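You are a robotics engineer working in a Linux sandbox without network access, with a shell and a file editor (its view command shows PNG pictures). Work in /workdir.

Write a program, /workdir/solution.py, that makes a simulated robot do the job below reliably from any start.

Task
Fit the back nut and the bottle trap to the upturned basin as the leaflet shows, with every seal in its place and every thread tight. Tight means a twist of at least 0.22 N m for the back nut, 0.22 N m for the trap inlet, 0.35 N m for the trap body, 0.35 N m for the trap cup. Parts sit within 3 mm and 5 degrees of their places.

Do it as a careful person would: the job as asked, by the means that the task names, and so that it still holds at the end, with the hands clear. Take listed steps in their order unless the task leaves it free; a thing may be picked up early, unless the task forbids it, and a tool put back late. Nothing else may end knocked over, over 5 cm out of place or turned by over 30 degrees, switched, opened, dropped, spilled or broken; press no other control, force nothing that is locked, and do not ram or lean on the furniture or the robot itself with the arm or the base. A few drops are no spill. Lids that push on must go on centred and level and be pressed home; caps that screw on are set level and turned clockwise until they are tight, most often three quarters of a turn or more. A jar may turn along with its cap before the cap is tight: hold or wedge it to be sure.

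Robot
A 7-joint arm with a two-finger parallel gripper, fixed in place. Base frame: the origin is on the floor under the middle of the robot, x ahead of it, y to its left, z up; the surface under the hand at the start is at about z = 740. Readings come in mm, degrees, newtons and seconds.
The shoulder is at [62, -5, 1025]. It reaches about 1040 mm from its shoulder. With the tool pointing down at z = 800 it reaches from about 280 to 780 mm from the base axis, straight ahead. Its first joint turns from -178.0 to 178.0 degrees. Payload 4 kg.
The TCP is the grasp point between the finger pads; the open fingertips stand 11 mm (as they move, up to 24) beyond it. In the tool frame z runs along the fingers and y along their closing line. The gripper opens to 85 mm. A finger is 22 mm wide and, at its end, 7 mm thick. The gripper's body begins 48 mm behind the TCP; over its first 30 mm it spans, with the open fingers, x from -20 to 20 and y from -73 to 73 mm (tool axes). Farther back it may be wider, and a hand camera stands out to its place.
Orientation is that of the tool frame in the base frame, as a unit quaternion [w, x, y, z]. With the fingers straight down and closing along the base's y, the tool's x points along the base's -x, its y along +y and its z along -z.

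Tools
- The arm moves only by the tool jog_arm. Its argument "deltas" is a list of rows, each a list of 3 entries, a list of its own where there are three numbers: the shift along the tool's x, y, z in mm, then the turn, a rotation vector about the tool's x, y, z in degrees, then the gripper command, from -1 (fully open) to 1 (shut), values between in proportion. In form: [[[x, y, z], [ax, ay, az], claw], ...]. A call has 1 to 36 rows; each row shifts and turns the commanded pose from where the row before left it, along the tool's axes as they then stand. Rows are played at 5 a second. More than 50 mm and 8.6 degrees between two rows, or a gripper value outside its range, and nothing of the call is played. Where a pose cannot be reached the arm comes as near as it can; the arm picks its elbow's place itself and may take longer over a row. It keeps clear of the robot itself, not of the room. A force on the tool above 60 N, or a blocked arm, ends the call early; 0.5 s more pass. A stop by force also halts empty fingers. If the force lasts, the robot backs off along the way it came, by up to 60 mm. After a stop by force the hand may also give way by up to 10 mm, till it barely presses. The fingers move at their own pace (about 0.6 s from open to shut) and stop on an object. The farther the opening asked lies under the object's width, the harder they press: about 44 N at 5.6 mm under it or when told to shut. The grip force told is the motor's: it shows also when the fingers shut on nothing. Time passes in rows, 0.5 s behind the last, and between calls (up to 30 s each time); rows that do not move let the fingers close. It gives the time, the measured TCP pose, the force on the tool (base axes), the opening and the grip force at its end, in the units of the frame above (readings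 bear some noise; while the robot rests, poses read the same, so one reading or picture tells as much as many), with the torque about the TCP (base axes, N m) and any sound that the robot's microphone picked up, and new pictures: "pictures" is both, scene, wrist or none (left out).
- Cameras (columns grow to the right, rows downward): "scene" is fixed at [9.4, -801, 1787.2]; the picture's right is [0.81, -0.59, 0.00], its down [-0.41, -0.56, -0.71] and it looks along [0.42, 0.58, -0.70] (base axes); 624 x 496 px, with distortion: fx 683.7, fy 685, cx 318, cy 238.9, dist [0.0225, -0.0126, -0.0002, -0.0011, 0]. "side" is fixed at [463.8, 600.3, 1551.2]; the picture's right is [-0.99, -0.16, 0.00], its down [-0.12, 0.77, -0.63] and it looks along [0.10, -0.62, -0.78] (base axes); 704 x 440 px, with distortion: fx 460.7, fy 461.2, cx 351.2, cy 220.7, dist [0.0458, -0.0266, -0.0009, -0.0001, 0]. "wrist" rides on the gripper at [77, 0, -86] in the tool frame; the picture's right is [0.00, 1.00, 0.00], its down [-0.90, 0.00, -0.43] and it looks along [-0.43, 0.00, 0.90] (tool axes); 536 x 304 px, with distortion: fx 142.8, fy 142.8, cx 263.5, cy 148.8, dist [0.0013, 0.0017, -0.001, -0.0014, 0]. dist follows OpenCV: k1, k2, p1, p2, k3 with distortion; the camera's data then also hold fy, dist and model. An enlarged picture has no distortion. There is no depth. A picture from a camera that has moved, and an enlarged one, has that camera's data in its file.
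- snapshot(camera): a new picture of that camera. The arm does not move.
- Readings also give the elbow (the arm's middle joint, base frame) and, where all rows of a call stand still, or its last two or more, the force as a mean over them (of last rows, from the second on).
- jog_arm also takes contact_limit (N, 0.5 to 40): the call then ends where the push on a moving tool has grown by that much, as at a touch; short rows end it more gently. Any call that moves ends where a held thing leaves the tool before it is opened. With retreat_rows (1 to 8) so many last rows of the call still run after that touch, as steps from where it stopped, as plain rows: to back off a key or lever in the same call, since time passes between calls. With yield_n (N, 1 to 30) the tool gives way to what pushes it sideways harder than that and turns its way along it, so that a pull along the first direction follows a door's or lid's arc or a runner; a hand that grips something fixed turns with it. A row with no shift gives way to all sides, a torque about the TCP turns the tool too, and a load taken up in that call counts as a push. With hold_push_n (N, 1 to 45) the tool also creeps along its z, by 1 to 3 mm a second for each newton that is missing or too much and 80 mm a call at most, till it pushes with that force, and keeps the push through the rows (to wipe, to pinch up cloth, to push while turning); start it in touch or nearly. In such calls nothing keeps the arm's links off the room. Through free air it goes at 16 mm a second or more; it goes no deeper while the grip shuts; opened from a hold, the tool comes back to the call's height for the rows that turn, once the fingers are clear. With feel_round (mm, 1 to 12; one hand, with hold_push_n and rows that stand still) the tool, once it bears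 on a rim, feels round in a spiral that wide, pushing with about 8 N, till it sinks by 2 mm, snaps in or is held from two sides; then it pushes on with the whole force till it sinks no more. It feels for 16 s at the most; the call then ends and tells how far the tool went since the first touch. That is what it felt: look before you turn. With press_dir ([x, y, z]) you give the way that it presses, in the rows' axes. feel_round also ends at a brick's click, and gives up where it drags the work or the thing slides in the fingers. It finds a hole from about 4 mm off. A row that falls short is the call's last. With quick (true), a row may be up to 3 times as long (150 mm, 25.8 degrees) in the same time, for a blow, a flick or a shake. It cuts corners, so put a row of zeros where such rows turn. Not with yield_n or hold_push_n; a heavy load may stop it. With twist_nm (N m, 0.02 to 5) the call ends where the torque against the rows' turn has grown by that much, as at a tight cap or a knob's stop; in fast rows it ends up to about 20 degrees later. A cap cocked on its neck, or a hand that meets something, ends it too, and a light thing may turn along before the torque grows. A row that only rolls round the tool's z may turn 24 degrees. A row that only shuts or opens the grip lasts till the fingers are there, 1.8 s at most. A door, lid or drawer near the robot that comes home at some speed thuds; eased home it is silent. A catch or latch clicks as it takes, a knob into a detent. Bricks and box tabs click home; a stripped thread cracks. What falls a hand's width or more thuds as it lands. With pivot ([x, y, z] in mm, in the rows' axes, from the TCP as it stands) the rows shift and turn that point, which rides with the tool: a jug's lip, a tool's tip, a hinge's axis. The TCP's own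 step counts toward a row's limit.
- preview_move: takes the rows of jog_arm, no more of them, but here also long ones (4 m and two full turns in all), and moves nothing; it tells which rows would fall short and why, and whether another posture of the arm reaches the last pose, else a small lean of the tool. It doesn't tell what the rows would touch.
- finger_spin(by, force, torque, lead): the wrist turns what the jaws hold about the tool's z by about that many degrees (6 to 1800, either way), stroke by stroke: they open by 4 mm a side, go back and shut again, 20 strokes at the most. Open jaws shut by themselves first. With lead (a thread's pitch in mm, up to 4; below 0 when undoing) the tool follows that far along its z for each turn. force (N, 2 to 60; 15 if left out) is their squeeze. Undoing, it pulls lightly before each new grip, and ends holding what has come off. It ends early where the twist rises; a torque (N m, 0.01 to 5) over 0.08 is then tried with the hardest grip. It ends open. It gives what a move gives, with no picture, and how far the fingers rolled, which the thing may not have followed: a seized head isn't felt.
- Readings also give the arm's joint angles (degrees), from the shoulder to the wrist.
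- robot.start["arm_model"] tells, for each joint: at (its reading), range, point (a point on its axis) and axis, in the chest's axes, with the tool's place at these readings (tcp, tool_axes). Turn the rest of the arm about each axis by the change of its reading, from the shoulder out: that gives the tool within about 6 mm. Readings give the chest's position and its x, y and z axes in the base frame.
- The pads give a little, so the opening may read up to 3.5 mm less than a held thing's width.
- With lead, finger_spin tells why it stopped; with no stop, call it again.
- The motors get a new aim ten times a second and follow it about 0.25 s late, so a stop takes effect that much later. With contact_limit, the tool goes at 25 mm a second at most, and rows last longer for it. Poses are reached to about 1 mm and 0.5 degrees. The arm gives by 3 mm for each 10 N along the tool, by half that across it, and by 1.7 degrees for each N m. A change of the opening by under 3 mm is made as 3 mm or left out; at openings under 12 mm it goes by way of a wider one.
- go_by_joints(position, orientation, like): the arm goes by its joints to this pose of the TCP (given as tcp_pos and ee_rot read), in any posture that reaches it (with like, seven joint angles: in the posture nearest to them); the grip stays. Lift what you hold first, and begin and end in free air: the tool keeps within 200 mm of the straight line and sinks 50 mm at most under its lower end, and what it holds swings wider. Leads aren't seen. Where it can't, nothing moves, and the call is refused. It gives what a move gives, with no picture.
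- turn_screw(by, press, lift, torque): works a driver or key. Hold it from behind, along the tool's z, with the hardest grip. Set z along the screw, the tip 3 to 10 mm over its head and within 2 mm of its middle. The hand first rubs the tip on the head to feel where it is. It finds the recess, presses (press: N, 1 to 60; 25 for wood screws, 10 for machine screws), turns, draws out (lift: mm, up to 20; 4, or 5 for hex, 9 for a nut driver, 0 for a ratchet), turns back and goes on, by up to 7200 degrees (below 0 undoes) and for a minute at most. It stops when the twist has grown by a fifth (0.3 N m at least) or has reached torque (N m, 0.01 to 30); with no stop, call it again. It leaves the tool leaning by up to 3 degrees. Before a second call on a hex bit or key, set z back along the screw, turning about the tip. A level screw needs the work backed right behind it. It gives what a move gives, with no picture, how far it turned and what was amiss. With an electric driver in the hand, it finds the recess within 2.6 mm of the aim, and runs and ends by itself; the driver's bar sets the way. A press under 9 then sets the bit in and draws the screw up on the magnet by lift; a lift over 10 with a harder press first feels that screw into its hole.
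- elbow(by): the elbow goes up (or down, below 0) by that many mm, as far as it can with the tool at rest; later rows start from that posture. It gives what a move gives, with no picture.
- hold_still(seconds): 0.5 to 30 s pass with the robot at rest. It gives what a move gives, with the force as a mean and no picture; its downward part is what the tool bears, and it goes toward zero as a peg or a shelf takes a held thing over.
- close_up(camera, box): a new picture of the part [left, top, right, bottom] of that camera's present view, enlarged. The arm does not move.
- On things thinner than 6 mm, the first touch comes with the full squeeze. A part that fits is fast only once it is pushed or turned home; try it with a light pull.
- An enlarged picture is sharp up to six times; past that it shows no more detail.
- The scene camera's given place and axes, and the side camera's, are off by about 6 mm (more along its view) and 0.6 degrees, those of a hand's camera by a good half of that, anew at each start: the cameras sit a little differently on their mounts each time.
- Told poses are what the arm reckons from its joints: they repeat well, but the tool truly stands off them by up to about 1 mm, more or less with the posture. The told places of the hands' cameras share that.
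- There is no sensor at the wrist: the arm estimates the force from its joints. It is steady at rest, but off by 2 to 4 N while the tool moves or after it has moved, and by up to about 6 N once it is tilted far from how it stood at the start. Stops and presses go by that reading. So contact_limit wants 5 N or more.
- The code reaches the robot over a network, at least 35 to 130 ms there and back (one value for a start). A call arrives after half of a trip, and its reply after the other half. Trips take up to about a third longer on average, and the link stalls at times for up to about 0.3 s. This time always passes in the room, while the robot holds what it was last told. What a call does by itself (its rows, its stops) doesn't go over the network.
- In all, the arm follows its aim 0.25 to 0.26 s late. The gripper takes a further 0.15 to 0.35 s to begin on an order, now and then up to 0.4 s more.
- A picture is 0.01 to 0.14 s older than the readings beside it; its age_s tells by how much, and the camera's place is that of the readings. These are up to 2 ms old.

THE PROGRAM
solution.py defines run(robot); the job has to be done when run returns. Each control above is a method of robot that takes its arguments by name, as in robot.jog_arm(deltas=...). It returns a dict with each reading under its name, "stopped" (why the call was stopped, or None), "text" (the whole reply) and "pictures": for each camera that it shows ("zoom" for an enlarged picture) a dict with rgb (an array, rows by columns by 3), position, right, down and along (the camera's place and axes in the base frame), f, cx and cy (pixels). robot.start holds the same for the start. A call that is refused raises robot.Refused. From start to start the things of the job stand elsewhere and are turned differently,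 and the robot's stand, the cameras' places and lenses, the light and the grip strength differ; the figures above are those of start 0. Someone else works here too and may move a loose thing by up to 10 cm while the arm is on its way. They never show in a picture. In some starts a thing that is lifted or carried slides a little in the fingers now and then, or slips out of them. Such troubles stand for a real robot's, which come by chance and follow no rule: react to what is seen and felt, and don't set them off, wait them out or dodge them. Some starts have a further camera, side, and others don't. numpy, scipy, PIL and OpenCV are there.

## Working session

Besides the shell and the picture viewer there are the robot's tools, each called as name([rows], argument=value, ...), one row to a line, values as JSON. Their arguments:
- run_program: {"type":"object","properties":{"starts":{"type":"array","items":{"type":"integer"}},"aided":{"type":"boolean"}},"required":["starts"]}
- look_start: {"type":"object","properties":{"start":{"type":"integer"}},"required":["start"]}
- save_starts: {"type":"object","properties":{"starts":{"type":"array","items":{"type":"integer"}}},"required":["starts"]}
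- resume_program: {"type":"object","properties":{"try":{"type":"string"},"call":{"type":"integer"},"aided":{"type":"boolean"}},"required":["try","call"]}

Start 0 reads:
clock: 0.0
tcp_pos: [394.5, 235.7, 1123.7]
ee_rot: [0.0, 0.0, 1.0, 0.0]
contact_force: [0.0, 0.0, 0.0]
moment: [0.0, 0.0, 0.0]
grip_width: 85.1
grip_force: 0.2
joint angles: [27.1, 13.5, -10.6, 76.9, 2.4, 89.8, 142.6]
elbow: [148.9, 38.9, 1434.1]
chest position: [-0.2, -0.0, 1024.8]
chest axes: [[1.0, 0.0004, 0.0], [-0.0004, 1.0, 0.0], [0.0, 0.0, 1.0]]
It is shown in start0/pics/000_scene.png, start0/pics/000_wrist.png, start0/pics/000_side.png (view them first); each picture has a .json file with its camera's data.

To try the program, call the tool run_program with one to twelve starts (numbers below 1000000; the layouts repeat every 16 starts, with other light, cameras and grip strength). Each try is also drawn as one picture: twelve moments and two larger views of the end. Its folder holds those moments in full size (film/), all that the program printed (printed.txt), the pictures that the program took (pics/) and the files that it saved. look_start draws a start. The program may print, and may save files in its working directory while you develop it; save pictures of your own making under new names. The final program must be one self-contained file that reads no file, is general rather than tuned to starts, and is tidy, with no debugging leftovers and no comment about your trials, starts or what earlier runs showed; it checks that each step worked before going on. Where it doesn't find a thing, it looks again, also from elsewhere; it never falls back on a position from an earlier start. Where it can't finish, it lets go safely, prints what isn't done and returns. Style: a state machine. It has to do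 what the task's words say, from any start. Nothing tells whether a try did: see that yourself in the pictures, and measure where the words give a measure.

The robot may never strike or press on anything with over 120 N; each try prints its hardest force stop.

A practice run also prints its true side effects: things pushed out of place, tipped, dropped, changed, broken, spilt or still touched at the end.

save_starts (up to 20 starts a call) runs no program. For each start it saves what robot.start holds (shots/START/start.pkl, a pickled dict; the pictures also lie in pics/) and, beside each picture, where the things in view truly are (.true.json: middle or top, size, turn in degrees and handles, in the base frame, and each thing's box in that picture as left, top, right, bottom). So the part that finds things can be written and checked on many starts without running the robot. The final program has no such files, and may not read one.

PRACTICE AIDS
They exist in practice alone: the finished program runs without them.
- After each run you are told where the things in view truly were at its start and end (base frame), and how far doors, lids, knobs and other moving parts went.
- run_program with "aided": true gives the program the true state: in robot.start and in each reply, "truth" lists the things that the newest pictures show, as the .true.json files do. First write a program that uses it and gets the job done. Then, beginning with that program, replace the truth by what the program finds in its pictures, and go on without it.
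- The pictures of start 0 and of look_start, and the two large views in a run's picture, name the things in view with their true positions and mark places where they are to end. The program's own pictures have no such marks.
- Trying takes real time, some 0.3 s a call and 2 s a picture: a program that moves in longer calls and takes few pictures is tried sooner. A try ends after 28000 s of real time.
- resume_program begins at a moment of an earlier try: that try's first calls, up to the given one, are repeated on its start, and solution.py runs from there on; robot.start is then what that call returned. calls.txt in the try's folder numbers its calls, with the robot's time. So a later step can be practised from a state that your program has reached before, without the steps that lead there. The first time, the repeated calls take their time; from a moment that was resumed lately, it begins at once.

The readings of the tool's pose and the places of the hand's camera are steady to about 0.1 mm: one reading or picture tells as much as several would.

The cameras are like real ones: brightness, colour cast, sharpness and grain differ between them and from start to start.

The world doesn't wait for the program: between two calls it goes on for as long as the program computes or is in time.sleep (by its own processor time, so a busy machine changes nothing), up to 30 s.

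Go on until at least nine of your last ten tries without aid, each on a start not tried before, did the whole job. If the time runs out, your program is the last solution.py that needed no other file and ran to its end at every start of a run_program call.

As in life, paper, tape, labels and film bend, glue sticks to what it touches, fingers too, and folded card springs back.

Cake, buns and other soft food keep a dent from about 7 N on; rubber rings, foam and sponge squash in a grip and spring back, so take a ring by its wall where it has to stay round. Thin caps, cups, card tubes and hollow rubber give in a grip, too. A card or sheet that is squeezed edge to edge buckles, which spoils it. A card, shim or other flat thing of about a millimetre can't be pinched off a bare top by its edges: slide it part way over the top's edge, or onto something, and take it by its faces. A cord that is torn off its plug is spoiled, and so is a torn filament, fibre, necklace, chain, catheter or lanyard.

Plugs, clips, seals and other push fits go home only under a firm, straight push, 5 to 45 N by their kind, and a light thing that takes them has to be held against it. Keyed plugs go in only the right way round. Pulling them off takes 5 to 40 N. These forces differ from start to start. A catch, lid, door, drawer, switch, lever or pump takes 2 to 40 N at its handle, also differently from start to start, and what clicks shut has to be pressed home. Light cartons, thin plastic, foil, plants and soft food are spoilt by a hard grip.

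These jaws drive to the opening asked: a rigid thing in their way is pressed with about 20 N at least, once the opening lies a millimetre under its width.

```bash
cd /workdir && ls -laR . | head -50 && cat start0/pics/*.json | head -100; nproc; free -g; python3 -V
```

```text
.:
total 16
drwxr-xr-x  4 agent agent 4096 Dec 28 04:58 .
drwxr-xr-x 22 root  root  4096 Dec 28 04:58 ..
drwxr-xr-x  2 agent agent 4096 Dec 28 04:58 pics
drwxr-xr-x  3 agent agent 4096 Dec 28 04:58 start0

./pics:
total 8
drwxr-xr-x 2 agent agent 4096 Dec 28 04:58 .
drwxr-xr-x 4 agent agent 4096 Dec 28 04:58 ..

./start0:
total 12
drwxr-xr-x 3 agent agent 4096 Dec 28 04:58 .
drwxr-xr-x 4 agent agent 4096 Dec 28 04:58 ..
drwxr-xr-x 2 agent agent 4096 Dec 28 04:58 pics

./start0/pics:
total 1076
drwxr-xr-x 2 agent agent   4096 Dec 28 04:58 .
drwxr-xr-x 3 agent agent   4096 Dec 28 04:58 ..
-rw-r--r-- 1 agent agent    275 Jan  1  1970 000_scene.json
-rw-r--r-- 1 agent agent 443299 Jan  1  1970 000_scene.png
-rw-r--r-- 1 agent agent    276 Jan  1  1970 000_side.json
-rw-r--r-- 1 agent agent 416720 Jan  1  1970 000_side.png
-rw-r--r-- 1 agent agent    272 Jan  1  1970 000_wrist.json
-rw-r--r-- 1 agent agent 216100 Jan  1  1970 000_wrist.png
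{"position": [9.4, -801.0, 1787.2], "right": [0.8069, -0.5907, 0.0], "down": [-0.4131, -0.5643, -0.7148], "along": [0.4222, 0.5768, -0.6994], "f": 683.7, "cx": 318.0, "cy": 238.9, "fy": 685.0, "dist": [0.0225, -0.0126, -0.0002, -0.0011, 0], "model": "radial", "age_s": 0.052}{"position": [463.8, 600.3, 1551.2], "right": [-0.9879, -0.1553, 0.0], "down": [-0.1205, 0.7662, -0.6312], "along": [0.098, -0.6235, -0.7757], "f": 460.7, "cx": 351.2, "cy": 220.7, "fy": 461.2, "dist": [0.0458, -0.0266, -0.0009, -0.0001, 0], "model": "radial", "age_s": 0.102}{"position": [317.1, 235.3, 1210.4], "right": [0.0006, 1.0, -0.0015], "down": [0.9027, 0.0001, 0.4304], "along": [0.4304, -0.0016, -0.9027], "f": 142.8, "cx": 263.5, "cy": 148.8, "fy": 142.8, "dist": [0.0013, 0.0017, -0.001, -0.0014, 0], "model": "radial", "age_s": 0.041}2
               total        used        free      shared  buff/cache   available
Mem:               3           0           3           0           0           3
Swap:              0           0           0
Python 3.13.15
```

View /workdir/start0/pics/000_scene.png

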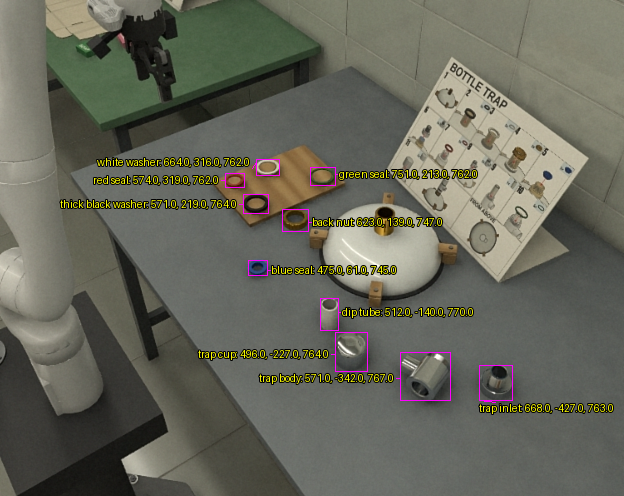

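View /workdir/start0/pics/000_wrist.png

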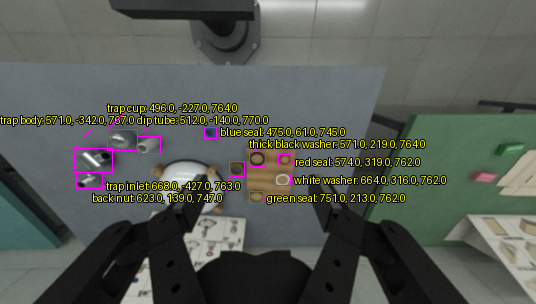

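View /workdir/start0/pics/000_side.png

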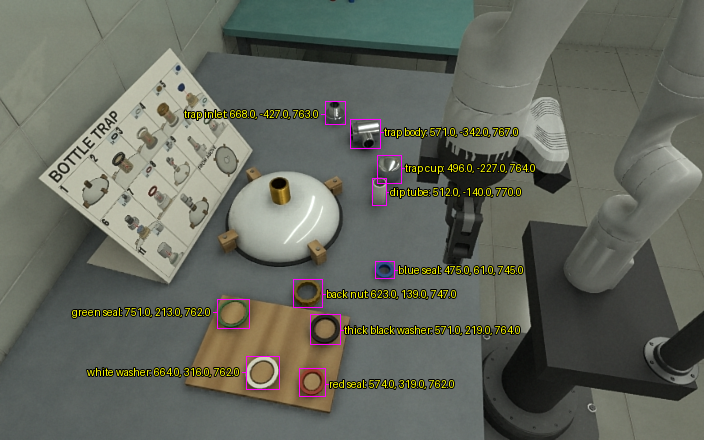

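save_starts(starts=[0,1,2,3,4,5,6,7,8,9,10,11,12,13,14,15])

```text
shots/0: start.pkl, pics/000_scene.true.json, pics/000_wrist.true.json, pics/000_side.true.json
shots/1: start.pkl, pics/000_scene.true.json, pics/000_wrist.true.json, pics/000_side.true.json
shots/2: start.pkl, pics/000_scene.true.json, pics/000_wrist.true.json, pics/000_side.true.json
shots/3: start.pkl, pics/000_scene.true.json, pics/000_wrist.true.json, pics/000_side.true.json
shots/4: start.pkl, pics/000_scene.true.json, pics/000_wrist.true.json, pics/000_side.true.json
shots/5: start.pkl, pics/000_scene.true.json, pics/000_wrist.true.json, pics/000_side.true.json
shots/6: start.pkl, pics/000_scene.true.json, pics/000_wrist.true.json, pics/000_side.true.json
shots/7: start.pkl, pics/000_scene.true.json, pics/000_wrist.true.json, pics/000_side.true.json
shots/8: start.pkl, pics/000_scene.true.json, pics/000_wrist.true.json, pics/000_side.true.json
shots/9: start.pkl, pics/000_scene.true.json, pics/000_wrist.true.json, pics/000_side.true.json
shots/10: start.pkl, pics/000_scene.true.json, pics/000_wrist.true.json, pics/000_side.true.json
shots/11: start.pkl, pics/000_scene.true.json, pics/000_wrist.true.json, pics/000_side.true.json
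shots/12: start.pkl, pics/000_scene.true.json, pics/000_wrist.true.json, pics/000_side.true.json
shots/13: start.pkl, pics/000_scene.true.json, pics/000_wrist.true.json, pics/000_side.true.json
shots/14: start.pkl, pics/000_scene.true.json, pics/000_wrist.true.json, pics/000_side.true.json
shots/15: start.pkl, pics/000_scene.true.json, pics/000_wrist.true.json, pics/000_side.true.json
```

```bash
cd /workdir && ls -R shots | head -40; cat shots/0/pics/*scene.true.json; python3 -c "
import pickle
d=pickle.load(open('shots/0/start.pkl','rb'))
for k,v in d.items():
    if k=='pictures':
        for c,p in v.items(): print(c,{a:(b.shape if hasattr(b,'shape') else b) for a,b in p.items()})
    else: print(k,':',v)
"; pip list 2>/dev/null
```

```text
shots:
0
1
10
11
12
13
14
15
2
3
4
5
6
7
8
9

shots/0:
pics
start.pkl

shots/0/pics:
000_scene.json
000_scene.png
000_scene.true.json
000_side.json
000_side.png
000_side.true.json
000_wrist.json
000_wrist.png
000_wrist.true.json

shots/1:
pics
start.pkl

shots/1/pics:
000_scene.json
000_scene.png
{"time_s": 0.0, "things": [{"name": "thick black washer", "centre": [571.0, 219.0, 764.0], "size": [55.0, 55.0, 8.0], "yaw": -92.0, "tilt": 0, "foot_top_z": [760.0, 768.0], "box": [243, 194, 268, 213]}, {"name": "white washer", "centre": [664.0, 316.0, 762.0], "size": [55.0, 55.0, 4.0], "yaw": -92.0, "tilt": 0, "foot_top_z": [760.0, 764.0], "box": [256, 159, 279, 175]}, {"name": "blue seal", "centre": [475.0, 61.0, 745.0], "size": [38.0, 38.0, 11.0], "yaw": 49.0, "tilt": 0, "foot_top_z": [740.0, 751.0], "box": [248, 260, 267, 275]}, {"name": "red seal", "centre": [574.0, 319.0, 762.0], "size": [43.0, 43.0, 5.0], "yaw": -92.0, "tilt": 0, "foot_top_z": [760.0, 765.0], "box": [225, 173, 244, 187]}, {"name": "dip tube", "centre": [512.0, -140.0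, 770.0], "size": [31.0, 31.0, 60.0], "yaw": 90.0, "tilt": 0, "foot_top_z": [740.0, 800.0], "box": [320, 298, 338, 330]}, {"name": "green seal", "centre": [751.0, 213.0, 762.0], "size": [57.0, 57.0, 4.0], "yaw": -92.0, "tilt": 0, "foot_top_z": [760.0, 764.0], "box": [310, 167, 335, 185]}, {"name": "back nut", "centre": [623.0, 139.0, 747.0], "size": [55.0, 55.0, 15.0], "yaw": 149.0, "tilt": 0, "foot_top_z": [740.0, 755.0], "box": [282, 209, 308, 231]}, {"name": "trap inlet", "centre": [668.0, -427.0, 763.0], "size": [52.0, 52.0, 47.0], "yaw": -65.0, "tilt": 0, "foot_top_z": [740.0, 787.0], "box": [479, 365, 512, 400]}, {"name": "trap body", "centre": [571.0, -342.0, 767.0], "size": [77.0, 54.0, 70.0], "yaw": 109.0, "tilt": 90, "foot_top_z": [740.0, 794.0], "box": [400, 352, 450, 400]}, {"name": "trap cup", "centre": [496.0, -227.0, 764.0], "size": [58.0, 58.0, 48.0], "yaw": -95.0, "tilt": 0, "foot_top_z": [740.0, 788.0], "box": [335, 332, 367, 371]}]}stopped : None
text : clock: 0.0
tcp_pos: [394.5, 235.7, 1123.7]
ee_rot: [0.0, 0.0, 1.0, 0.0]
contact_force: [0.0, 0.0, 0.0]
moment: [0.0, 0.0, 0.0]
grip_width: 85.1
grip_force: 0.2
joint angles: [27.1, 13.5, -10.6, 76.9, 2.4, 89.8, 142.6]
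elbow: [148.9, 38.9, 1434.1]
chest position: [-0.2, -0.0, 1024.8]
chest axes: [[1.0, 0.0004, 0.0], [-0.0004, 1.0, 0.0], [0.0, 0.0, 1.0]]
clock : 0.0
tcp_pos : [394.5, 235.7, 1123.7]
ee_rot : [0.0, 0.0, 1.0, 0.0]
contact_force : [0.0, 0.0, 0.0]
moment : [0.0, 0.0, 0.0]
grip_width : 85.1
grip_force : 0.2
joint angles : [27.1, 13.5, -10.6, 76.9, 2.4, 89.8, 142.6]
elbow : [148.9, 38.9, 1434.1]
chest position : [-0.2, -0.0, 1024.8]
chest axes : [[1.0, 0.0004, 0.0], [-0.0004, 1.0, 0.0], [0.0, 0.0, 1.0]]
scene {'position': (3,), 'right': (3,), 'down': (3,), 'along': (3,), 'f': 683.7, 'cx': 318.0, 'cy': 238.9, 'fy': 685.0, 'dist': (5,), 'model': 'radial', 'age_s': 0.052, 'rgb': (496, 624, 3)}
wrist {'position': (3,), 'right': (3,), 'down': (3,), 'along': (3,), 'f': 142.8, 'cx': 263.5, 'cy': 148.8, 'fy': 142.8, 'dist': (5,), 'model': 'radial', 'age_s': 0.041, 'rgb': (304, 536, 3)}
side {'position': (3,), 'right': (3,), 'down': (3,), 'along': (3,), 'f': 460.7, 'cx': 351.2, 'cy': 220.7, 'fy': 461.2, 'dist': (5,), 'model': 'radial', 'age_s': 0.102, 'rgb': (440, 704, 3)}
arm_model : {'at': [27.12, 13.5, -10.56, 76.94, 2.45, 89.76, 142.58], 'range': [[-175.0, 175.0], [-126.0, 126.0], [-175.0, 175.0], [2.0, 145.0], [-175.0, 175.0], [-117.0, 117.0], [-175.0, 175.0]], 'point': [[60.0, 0.0, -128.4], [62.4, -4.8, 0.0], [109.1, 11.9, 204.6], [148.9, 39.4, 409.4], [310.6, 171.1, 408.8], [394.7, 235.5, 408.4], [394.6, 235.7, 241.0]], 'axis': [[0.0, 0.0, 1.0], [-0.4558, 0.8901, 0.0], [-0.2078, -0.1064, -0.9724], [-0.6068, 0.7937, 0.0428], [-0.7944, -0.6074, 0.004], [-0.6074, 0.7944, 0.0001], [-0.0001, -0.0002, 1.0]], 'slides': [False, False, False, False, False, False, False], 'tcp': [394.6, 235.7, 98.9], 'tool_axes': [[-1.0, 0.0003, -0.0001], [0.0003, 1.0, 0.0002], [0.0001, 0.0002, -1.0]]}
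```

```bash
cd /workdir && python3 -c "
import json,glob
for s in range(16):
    print('start',s)
    T={}
    for f in glob.glob(f'shots/{s}/pics/*.true.json'):
        for t in json.load(open(f))['things']: T[t['name']]=t
    for n in sorted(T):
        t=T[n]; print('  ',n,t['centre'],t['size'],t['yaw'],t['tilt'],t['foot_top_z'],{k:v for k,v in t.items() if k not in('name','centre','size','yaw','tilt','foot_top_z','box')})
"
python3 -c "
import cv2,numpy as np
for k in range(4):
    ims=[cv2.imread(f'shots/{s}/pics/000_scene.png') for s in range(4*k,4*k+4)]
    print([i.shape for i in ims])
    ims=[cv2.copyMakeBorder(i,0,560-i.shape[0],0,760-i.shape[1],0) for i in ims]
    cv2.imwrite(f'pics/m{k}.png',np.vstack([np.hstack(ims[:2]),np.hstack(ims[2:])]))
"; python3 -c "import numpy,scipy,cv2,PIL;print(numpy.__version__,scipy.__version__,cv2.__version__,PIL.__version__)"; python3 -c "import matplotlib" ; python3 -c "import torch"; python3 -c "import mujoco"; which gcc g++
```

```text
start 0
   back nut [623.0, 139.0, 747.0] [55.0, 55.0, 15.0] 149.0 0 [740.0, 755.0] {}
   blue seal [475.0, 61.0, 745.0] [38.0, 38.0, 11.0] 49.0 0 [740.0, 751.0] {}
   dip tube [512.0, -140.0, 770.0] [31.0, 31.0, 60.0] 90.0 0 [740.0, 800.0] {}
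   green seal [751.0, 213.0, 762.0] [57.0, 57.0, 4.0] -92.0 0 [760.0, 764.0] {}
   red seal [574.0, 319.0, 762.0] [43.0, 43.0, 5.0] -92.0 0 [760.0, 765.0] {}
   thick black washer [571.0, 219.0, 764.0] [55.0, 55.0, 8.0] -92.0 0 [760.0, 768.0] {}
   trap body [571.0, -342.0, 767.0] [77.0, 54.0, 70.0] 109.0 90 [740.0, 794.0] {}
   trap cup [496.0, -227.0, 764.0] [58.0, 58.0, 48.0] -95.0 0 [740.0, 788.0] {}
   trap inlet [668.0, -427.0, 763.0] [52.0, 52.0, 47.0] -65.0 0 [740.0, 787.0] {}
   white washer [664.0, 316.0, 762.0] [55.0, 55.0, 4.0] -92.0 0 [760.0, 764.0] {}
start 1
   back nut [416.0, 210.0, 747.0] [55.0, 55.0, 15.0] -3.0 0 [740.0, 755.0] {}
   blue seal [720.0, 38.0, 745.0] [38.0, 38.0, 11.0] 150.0 0 [740.0, 751.0] {}
   dip tube [453.0, -228.0, 770.0] [31.0, 31.0, 60.0] 159.0 0 [740.0, 800.0] {}
   green seal [711.0, 184.0, 762.0] [57.0, 57.0, 4.0] -84.0 0 [760.0, 764.0] {}
   red seal [522.0, 265.0, 762.0] [43.0, 43.0, 5.0] -84.0 0 [760.0, 765.0] {}
   thick black washer [532.0, 165.0, 764.0] [55.0, 55.0, 8.0] -84.0 0 [760.0, 768.0] {}
   trap body [510.0, -432.0, 767.0] [77.0, 54.0, 70.0] -160.0 90 [740.0, 794.0] {}
   trap cup [738.0, -524.0, 764.0] [58.0, 58.0, 48.0] -106.0 0 [740.0, 788.0] {}
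   trap inlet [701.0, -365.0, 763.0] [52.0, 52.0, 47.0] -91.0 0 [740.0, 787.0] {}
   white washer [612.0, 274.0, 762.0] [55.0, 55.0, 4.0] -84.0 0 [760.0, 764.0] {}
start 2
   back nut [680.0, 203.0, 754.0] [55.0, 55.0, 15.0] 10.0 14 [739.0, 770.0] {}
   blue seal [702.0, 109.0, 745.0] [38.0, 38.0, 11.0] -62.0 0 [740.0, 751.0] {}
   dip tube [575.0, -218.0, 770.0] [31.0, 31.0, 60.0] 67.0 0 [740.0, 800.0] {}
   green seal [608.0, 133.0, 762.0] [57.0, 57.0, 4.0] -97.0 0 [760.0, 764.0] {}
   red seal [441.0, 254.0, 762.0] [43.0, 43.0, 5.0] -97.0 0 [760.0, 765.0] {}
   seal board [525.0, 193.0, 751.0] [180.0, 260.0, 23.0] -97.0 0 [740.0, 763.0] {}
   thick black washer [429.0, 154.0, 764.0] [55.0, 55.0, 8.0] -97.0 0 [760.0, 768.0] {}
   trap body [581.0, -336.0, 767.0] [77.0, 54.0, 70.0] -171.0 90 [740.0, 794.0] {}
   trap cup [494.0, -214.0, 764.0] [58.0, 58.0, 48.0] -104.0 0 [740.0, 788.0] {}
   trap inlet [711.0, -253.0, 763.0] [52.0, 52.0, 47.0] 134.0 0 [740.0, 787.0] {}
   white washer [531.0, 243.0, 762.0] [55.0, 55.0, 4.0] -97.0 0 [760.0, 764.0] {}
start 3
   back nut [645.0, 334.0, 759.0] [55.0, 55.0, 15.0] -150.0 0 [752.0, 767.0] {}
   blue seal [765.0, 62.0, 745.0] [38.0, 38.0, 11.0] -83.0 0 [740.0, 751.0] {}
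   dip tube [698.0, -261.0, 770.0] [31.0, 31.0, 60.0] -155.0 0 [740.0, 800.0] {}
   green seal [688.0, 220.0, 762.0] [57.0, 57.0, 4.0] -71.0 0 [760.0, 764.0] {}
   red seal [485.0, 255.0, 762.0] [43.0, 43.0, 5.0] -71.0 0 [760.0, 765.0] {}
   seal board [586.0, 237.0, 751.0] [180.0, 260.0, 23.0] -71.0 0 [740.0, 763.0] {}
   thick black washer [518.0, 160.0, 764.0] [55.0, 55.0, 8.0] -71.0 0 [760.0, 768.0] {}
   trap body [468.0, -341.0, 767.0] [77.0, 54.0, 70.0] 173.0 90 [740.0, 794.0] {}
   trap cup [409.0, -225.0, 764.0] [58.0, 58.0, 48.0] 34.0 0 [740.0, 788.0] {}
   trap inlet [365.0, -53.0, 763.0] [52.0, 52.0, 47.0] 72.0 0 [740.0, 787.0] {}
   white washer [570.0, 284.0, 762.0] [55.0, 55.0, 4.0] -71.0 0 [760.0, 764.0] {}
start 4
   back nut [724.0, 262.0, 755.0] [55.0, 55.0, 15.0] 134.0 16 [738.0, 772.0] {}
   blue seal [678.0, 33.0, 745.0] [38.0, 38.0, 11.0] 85.0 0 [740.0, 751.0] {}
   dip tube [419.0, -333.0, 770.0] [31.0, 31.0, 60.0] -128.0 0 [740.0, 800.0] {}
   green seal [669.0, 117.0, 762.0] [57.0, 57.0, 4.0] -100.0 0 [760.0, 764.0] {}
   red seal [509.0, 246.0, 762.0] [43.0, 43.0, 5.0] -100.0 0 [760.0, 765.0] {}
   thick black washer [492.0, 147.0, 764.0] [55.0, 55.0, 8.0] -100.0 0 [760.0, 768.0] {}
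   trap body [517.0, -445.0, 767.0] [77.0, 54.0, 70.0] -163.0 90 [740.0, 794.0] {}
   trap cup [613.0, -337.0, 764.0] [58.0, 58.0, 48.0] 76.0 0 [740.0, 788.0] {}
   trap inlet [449.0, -252.0, 763.0] [52.0, 52.0, 47.0] -152.0 0 [740.0, 787.0] {}
   white washer [597.0, 230.0, 762.0] [55.0, 55.0, 4.0] -100.0 0 [760.0, 764.0] {}
start 5
   back nut [624.0, 140.0, 759.0] [55.0, 55.0, 15.0] 64.0 0 [752.0, 767.0] {}
   blue seal [407.0, -152.0, 745.0] [38.0, 38.0, 11.0] 56.0 0 [740.0, 751.0] {}
   dip tube [495.0, -434.0, 770.0] [31.0, 31.0, 60.0] -2.0 0 [740.0, 800.0] {}
   green seal [726.0, 142.0, 762.0] [57.0, 57.0, 4.0] -79.0 0 [760.0, 764.0] {}
   red seal [530.0, 206.0, 762.0] [43.0, 43.0, 5.0] -79.0 0 [760.0, 765.0] {}
   thick black washer [549.0, 108.0, 764.0] [55.0, 55.0, 8.0] -79.0 0 [760.0, 768.0] {}
   trap body [506.0, -336.0, 767.0] [77.0, 54.0, 70.0] -70.0 90 [740.0, 794.0] {}
   trap cup [687.0, -339.0, 764.0] [58.0, 58.0, 48.0] 147.0 0 [740.0, 788.0] {}
   trap inlet [616.0, -578.0, 763.0] [52.0, 52.0, 47.0] -140.0 0 [740.0, 787.0] {}
   white washer [619.0, 223.0, 762.0] [55.0, 55.0, 4.0] -79.0 0 [760.0, 764.0] {}
start 6
   back nut [587.0, 108.0, 747.0] [55.0, 55.0, 15.0] 179.0 0 [740.0, 755.0] {}
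   blue seal [659.0, 114.0, 745.0] [38.0, 38.0, 11.0] 171.0 0 [740.0, 751.0] {}
   dip tube [672.0, -233.0, 770.0] [31.0, 31.0, 60.0] -178.0 0 [740.0, 800.0] {}
   green seal [712.0, 212.0, 762.0] [57.0, 57.0, 4.0] -83.0 0 [760.0, 764.0] {}
   red seal [521.0, 288.0, 762.0] [43.0, 43.0, 5.0] -83.0 0 [760.0, 765.0] {}
   seal board [616.0, 250.0, 751.0] [180.0, 260.0, 23.0] -83.0 0 [740.0, 763.0] {}
   thick black washer [533.0, 189.0, 764.0] [55.0, 55.0, 8.0] -83.0 0 [760.0, 768.0] {}
   trap body [528.0, -372.0, 767.0] [77.0, 54.0, 70.0] -171.0 90 [740.0, 794.0] {}
   trap cup [904.0, -280.0, 764.0] [58.0, 58.0, 48.0] -36.0 0 [740.0, 788.0] {}
   trap inlet [617.0, -505.0, 763.0] [52.0, 52.0, 47.0] -179.0 0 [740.0, 787.0] {}
   white washer [610.0, 300.0, 762.0] [55.0, 55.0, 4.0] -83.0 0 [760.0, 764.0] {}
start 7
   back nut [492.0, 271.0, 747.0] [55.0, 55.0, 15.0] 67.0 0 [740.0, 755.0] {}
   blue seal [405.0, -72.0, 745.0] [38.0, 38.0, 11.0] -76.0 0 [740.0, 751.0] {}
   dip tube [531.0, -320.0, 770.0] [31.0, 31.0, 60.0] -102.0 0 [740.0, 800.0] {}
   green seal [702.0, 45.0, 762.0] [57.0, 57.0, 4.0] -92.0 0 [760.0, 764.0] {}
   red seal [526.0, 151.0, 762.0] [43.0, 43.0, 5.0] -92.0 0 [760.0, 765.0] {}
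   seal board [614.0, 98.0, 751.0] [180.0, 260.0, 23.0] -92.0 0 [740.0, 763.0] {}
   thick black washer [522.0, 51.0, 764.0] [55.0, 55.0, 8.0] -92.0 0 [760.0, 768.0] {}
   trap body [691.0, -422.0, 767.0] [77.0, 54.0, 70.0] 104.0 90 [740.0, 794.0] {}
   trap cup [507.0, -439.0, 764.0] [58.0, 58.0, 48.0] -137.0 0 [740.0, 788.0] {}
   trap inlet [460.0, -274.0, 763.0] [52.0, 52.0, 47.0] 105.0 0 [740.0, 787.0] {}
   white washer [616.0, 148.0, 762.0] [55.0, 55.0, 4.0] -92.0 0 [760.0, 764.0] {}
start 8
   back nut [613.0, 420.0, 747.0] [55.0, 55.0, 15.0] 38.0 0 [740.0, 755.0] {}
   blue seal [479.0, 73.0, 745.0] [38.0, 38.0, 11.0] -32.0 0 [740.0, 751.0] {}
   dip tube [674.0, -319.0, 770.0] [31.0, 31.0, 60.0] -59.0 0 [740.0, 800.0] {}
   green seal [688.0, 195.0, 762.0] [57.0, 57.0, 4.0] -79.0 0 [760.0, 764.0] {}
   red seal [492.0, 259.0, 762.0] [43.0, 43.0, 5.0] -79.0 0 [760.0, 765.0] {}
   thick black washer [511.0, 161.0, 764.0] [55.0, 55.0, 8.0] -79.0 0 [760.0, 768.0] {}
   trap body [541.0, -322.0, 767.0] [77.0, 54.0, 70.0] 86.0 90 [740.0, 794.0] {}
   trap cup [752.0, -390.0, 764.0] [58.0, 58.0, 48.0] 84.0 0 [740.0, 788.0] {}
   trap inlet [622.0, -230.0, 763.0] [52.0, 52.0, 47.0] 82.0 0 [740.0, 787.0] {}
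   white washer [580.0, 276.0, 762.0] [55.0, 55.0, 4.0] -79.0 0 [760.0, 764.0] {}
start 9
   back nut [714.0, 220.0, 757.0] [55.0, 55.0, 15.0] 29.0 20 [738.0, 776.0] {}
   blue seal [566.0, 75.0, 752.0] [38.0, 38.0, 11.0] 24.0 33 [735.0, 770.0] {}
   dip tube [698.0, -351.0, 770.0] [31.0, 31.0, 60.0] -171.0 0 [740.0, 800.0] {}
   green seal [674.0, 138.0, 762.0] [57.0, 57.0, 4.0] -83.0 0 [760.0, 764.0] {}
   red seal [484.0, 216.0, 762.0] [43.0, 43.0, 5.0] -83.0 0 [760.0, 765.0] {}
   seal board [579.0, 177.0, 751.0] [180.0, 260.0, 23.0] -83.0 0 [740.0, 763.0] {}
   thick black washer [496.0, 116.0, 764.0] [55.0, 55.0, 8.0] -83.0 0 [760.0, 768.0] {}
   trap body [496.0, -181.0, 767.0] [77.0, 54.0, 70.0] 11.0 90 [740.0, 794.0] {}
   trap cup [641.0, -467.0, 764.0] [58.0, 58.0, 48.0] -142.0 0 [740.0, 788.0] {}
   trap inlet [650.0, -280.0, 763.0] [52.0, 52.0, 47.0] -140.0 0 [740.0, 787.0] {}
   white washer [573.0, 227.0, 762.0] [55.0, 55.0, 4.0] -83.0 0 [760.0, 764.0] {}
start 10
   back nut [708.0, 219.0, 754.0] [55.0, 55.0, 15.0] 31.0 13 [738.0, 769.0] {}
   blue seal [450.0, 12.0, 745.0] [38.0, 38.0, 11.0] -148.0 0 [740.0, 751.0] {}
   dip tube [668.0, -401.0, 770.0] [31.0, 31.0, 60.0] 3.0 0 [740.0, 800.0] {}
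   green seal [627.0, 142.0, 762.0] [57.0, 57.0, 4.0] -100.0 0 [760.0, 764.0] {}
   red seal [466.0, 270.0, 762.0] [43.0, 43.0, 5.0] -100.0 0 [760.0, 765.0] {}
   thick black washer [449.0, 172.0, 764.0] [55.0, 55.0, 8.0] -100.0 0 [760.0, 768.0] {}
   trap body [671.0, -492.0, 767.0] [77.0, 54.0, 70.0] -94.0 90 [740.0, 794.0] {}
   trap cup [601.0, -321.0, 764.0] [58.0, 58.0, 48.0] 169.0 0 [740.0, 788.0] {}
   trap inlet [486.0, -385.0, 763.0] [52.0, 52.0, 47.0] 157.0 0 [740.0, 787.0] {}
   white washer [555.0, 255.0, 762.0] [55.0, 55.0, 4.0] -100.0 0 [760.0, 764.0] {}
start 11
   back nut [427.0, 178.0, 747.0] [55.0, 55.0, 15.0] -154.0 0 [740.0, 755.0] {}
   blue seal [412.0, 14.0, 745.0] [38.0, 38.0, 11.0] -29.0 0 [740.0, 751.0] {}
   dip tube [581.0, -334.0, 770.0] [31.0, 31.0, 60.0] -115.0 0 [740.0, 800.0] {}
   green seal [729.0, 103.0, 762.0] [57.0, 57.0, 4.0] -95.0 0 [760.0, 764.0] {}
   red seal [559.0, 218.0, 762.0] [43.0, 43.0, 5.0] -95.0 0 [760.0, 765.0] {}
   thick black washer [550.0, 119.0, 764.0] [55.0, 55.0, 8.0] -95.0 0 [760.0, 768.0] {}
   trap body [752.0, -414.0, 767.0] [77.0, 54.0, 70.0] 168.0 90 [740.0, 794.0] {}
   trap cup [440.0, -64.0, 764.0] [58.0, 58.0, 48.0] 2.0 0 [740.0, 788.0] {}
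   trap inlet [490.0, -332.0, 763.0] [52.0, 52.0, 47.0] -39.0 0 [740.0, 787.0] {}
   white washer [648.0, 210.0, 762.0] [55.0, 55.0, 4.0] -95.0 0 [760.0, 764.0] {}
start 12
   back nut [627.0, 82.0, 747.0] [55.0, 55.0, 15.0] 71.0 0 [740.0, 755.0] {}
   blue seal [404.0, -18.0, 745.0] [38.0, 38.0, 11.0] -128.0 0 [740.0, 751.0] {}
   dip tube [653.0, -561.0, 770.0] [31.0, 31.0, 60.0] -115.0 0 [740.0, 800.0] {}
   green seal [664.0, 145.0, 762.0] [57.0, 57.0, 4.0] -108.0 0 [760.0, 764.0] {}
   red seal [522.0, 295.0, 762.0] [43.0, 43.0, 5.0] -108.0 0 [760.0, 765.0] {}
   thick black washer [492.0, 199.0, 764.0] [55.0, 55.0, 8.0] -108.0 0 [760.0, 768.0] {}
   trap body [710.0, -377.0, 767.0] [77.0, 54.0, 70.0] -148.0 90 [740.0, 794.0] {}
   trap cup [609.0, -390.0, 764.0] [58.0, 58.0, 48.0] 168.0 0 [740.0, 788.0] {}
   trap inlet [460.0, -247.0, 763.0] [52.0, 52.0, 47.0] 158.0 0 [740.0, 787.0] {}
   white washer [608.0, 268.0, 762.0] [55.0, 55.0, 4.0] -108.0 0 [760.0, 764.0] {}
start 13
   back nut [721.0, 324.0, 747.0] [55.0, 55.0, 15.0] 135.0 0 [740.0, 755.0] {}
   blue seal [490.0, 284.0, 745.0] [38.0, 38.0, 11.0] 96.0 0 [740.0, 751.0] {}
   dip tube [627.0, -290.0, 770.0] [31.0, 31.0, 60.0] -141.0 0 [740.0, 800.0] {}
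   green seal [664.0, 91.0, 762.0] [57.0, 57.0, 4.0] -86.0 0 [760.0, 764.0] {}
   red seal [477.0, 177.0, 762.0] [43.0, 43.0, 5.0] -86.0 0 [760.0, 765.0] {}
   seal board [570.0, 134.0, 751.0] [180.0, 260.0, 23.0] -86.0 0 [740.0, 763.0] {}
   thick black washer [484.0, 77.0, 764.0] [55.0, 55.0, 8.0] -86.0 0 [760.0, 768.0] {}
   trap body [660.0, -375.0, 767.0] [77.0, 54.0, 70.0] -179.0 90 [740.0, 794.0] {}
   trap cup [461.0, -174.0, 764.0] [58.0, 58.0, 48.0] -178.0 0 [740.0, 788.0] {}
   trap inlet [491.0, -83.0, 763.0] [52.0, 52.0, 47.0] -65.0 0 [740.0, 787.0] {}
   white washer [566.0, 184.0, 762.0] [55.0, 55.0, 4.0] -86.0 0 [760.0, 764.0] {}
start 14
   back nut [744.0, 332.0, 747.0] [55.0, 55.0, 15.0] -22.0 0 [740.0, 755.0] {}
   blue seal [350.0, 174.0, 745.0] [38.0, 38.0, 11.0] -127.0 0 [740.0, 751.0] {}
   dip tube [362.0, -179.0, 770.0] [31.0, 31.0, 60.0] 69.0 0 [740.0, 800.0] {}
   green seal [736.0, 159.0, 762.0] [57.0, 57.0, 4.0] -82.0 0 [760.0, 764.0] {}
   red seal [544.0, 233.0, 762.0] [43.0, 43.0, 5.0] -82.0 0 [760.0, 765.0] {}
   thick black washer [557.0, 134.0, 764.0] [55.0, 55.0, 8.0] -82.0 0 [760.0, 768.0] {}
   trap body [670.0, -461.0, 767.0] [77.0, 54.0, 70.0] 174.0 90 [740.0, 794.0] {}
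   trap cup [679.0, -341.0, 764.0] [58.0, 58.0, 48.0] -164.0 0 [740.0, 788.0] {}
   trap inlet [470.0, -407.0, 763.0] [52.0, 52.0, 47.0] 1.0 0 [740.0, 787.0] {}
   white washer [633.0, 245.0, 762.0] [55.0, 55.0, 4.0] -82.0 0 [760.0, 764.0] {}
start 15
   back nut [666.0, 411.0, 747.0] [55.0, 55.0, 15.0] -74.0 0 [740.0, 755.0] {}
   blue seal [529.0, 130.0, 745.0] [38.0, 38.0, 11.0] -118.0 0 [740.0, 751.0] {}
   dip tube [750.0, -193.0, 770.0] [31.0, 31.0, 60.0] 76.0 0 [740.0, 800.0] {}
   green seal [794.0, 206.0, 762.0] [57.0, 57.0, 4.0] -88.0 0 [760.0, 764.0] {}
   red seal [611.0, 300.0, 762.0] [43.0, 43.0, 5.0] -88.0 0 [760.0, 765.0] {}
   thick black washer [614.0, 200.0, 764.0] [55.0, 55.0, 8.0] -88.0 0 [760.0, 768.0] {}
   trap body [524.0, -140.0, 767.0] [77.0, 54.0, 70.0] -18.0 90 [740.0, 794.0] {}
   trap cup [630.0, -313.0, 764.0] [58.0, 58.0, 48.0] -94.0 0 [740.0, 788.0] {}
   trap inlet [658.0, -192.0, 763.0] [52.0, 52.0, 47.0] 81.0 0 [740.0, 787.0] {}
   white washer [701.0, 303.0, 762.0] [55.0, 55.0, 4.0] -88.0 0 [760.0, 764.0] {}
[(496, 624, 3), (496, 624, 3), (496, 624, 3), (496, 624, 3)]
[(496, 624, 3), (496, 624, 3), (496, 624, 3), (496, 624, 3)]
[(496, 624, 3), (496, 624, 3), (496, 624, 3), (496, 624, 3)]
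[(496, 624, 3), (496, 624, 3), (496, 624, 3), (496, 624, 3)]
2.3.5 1.16.1 4.12.0 12.3.0Traceback (most recent call last):
  File "<string>", line 1, in <module>
    import matplotlib
ModuleNotFoundError: No module named 'matplotlib'
Traceback (most recent call last):
  File "<string>", line 1, in <module>
    import torch
ModuleNotFoundError: No module named 'torch'
which: no gcc in (/usr/local/sbin:/usr/local/bin:/usr/sbin:/usr/bin:/sbin:/bin)
which: no g++ in (/usr/local/sbin:/usr/local/bin:/usr/sbin:/usr/bin:/sbin:/bin)
```

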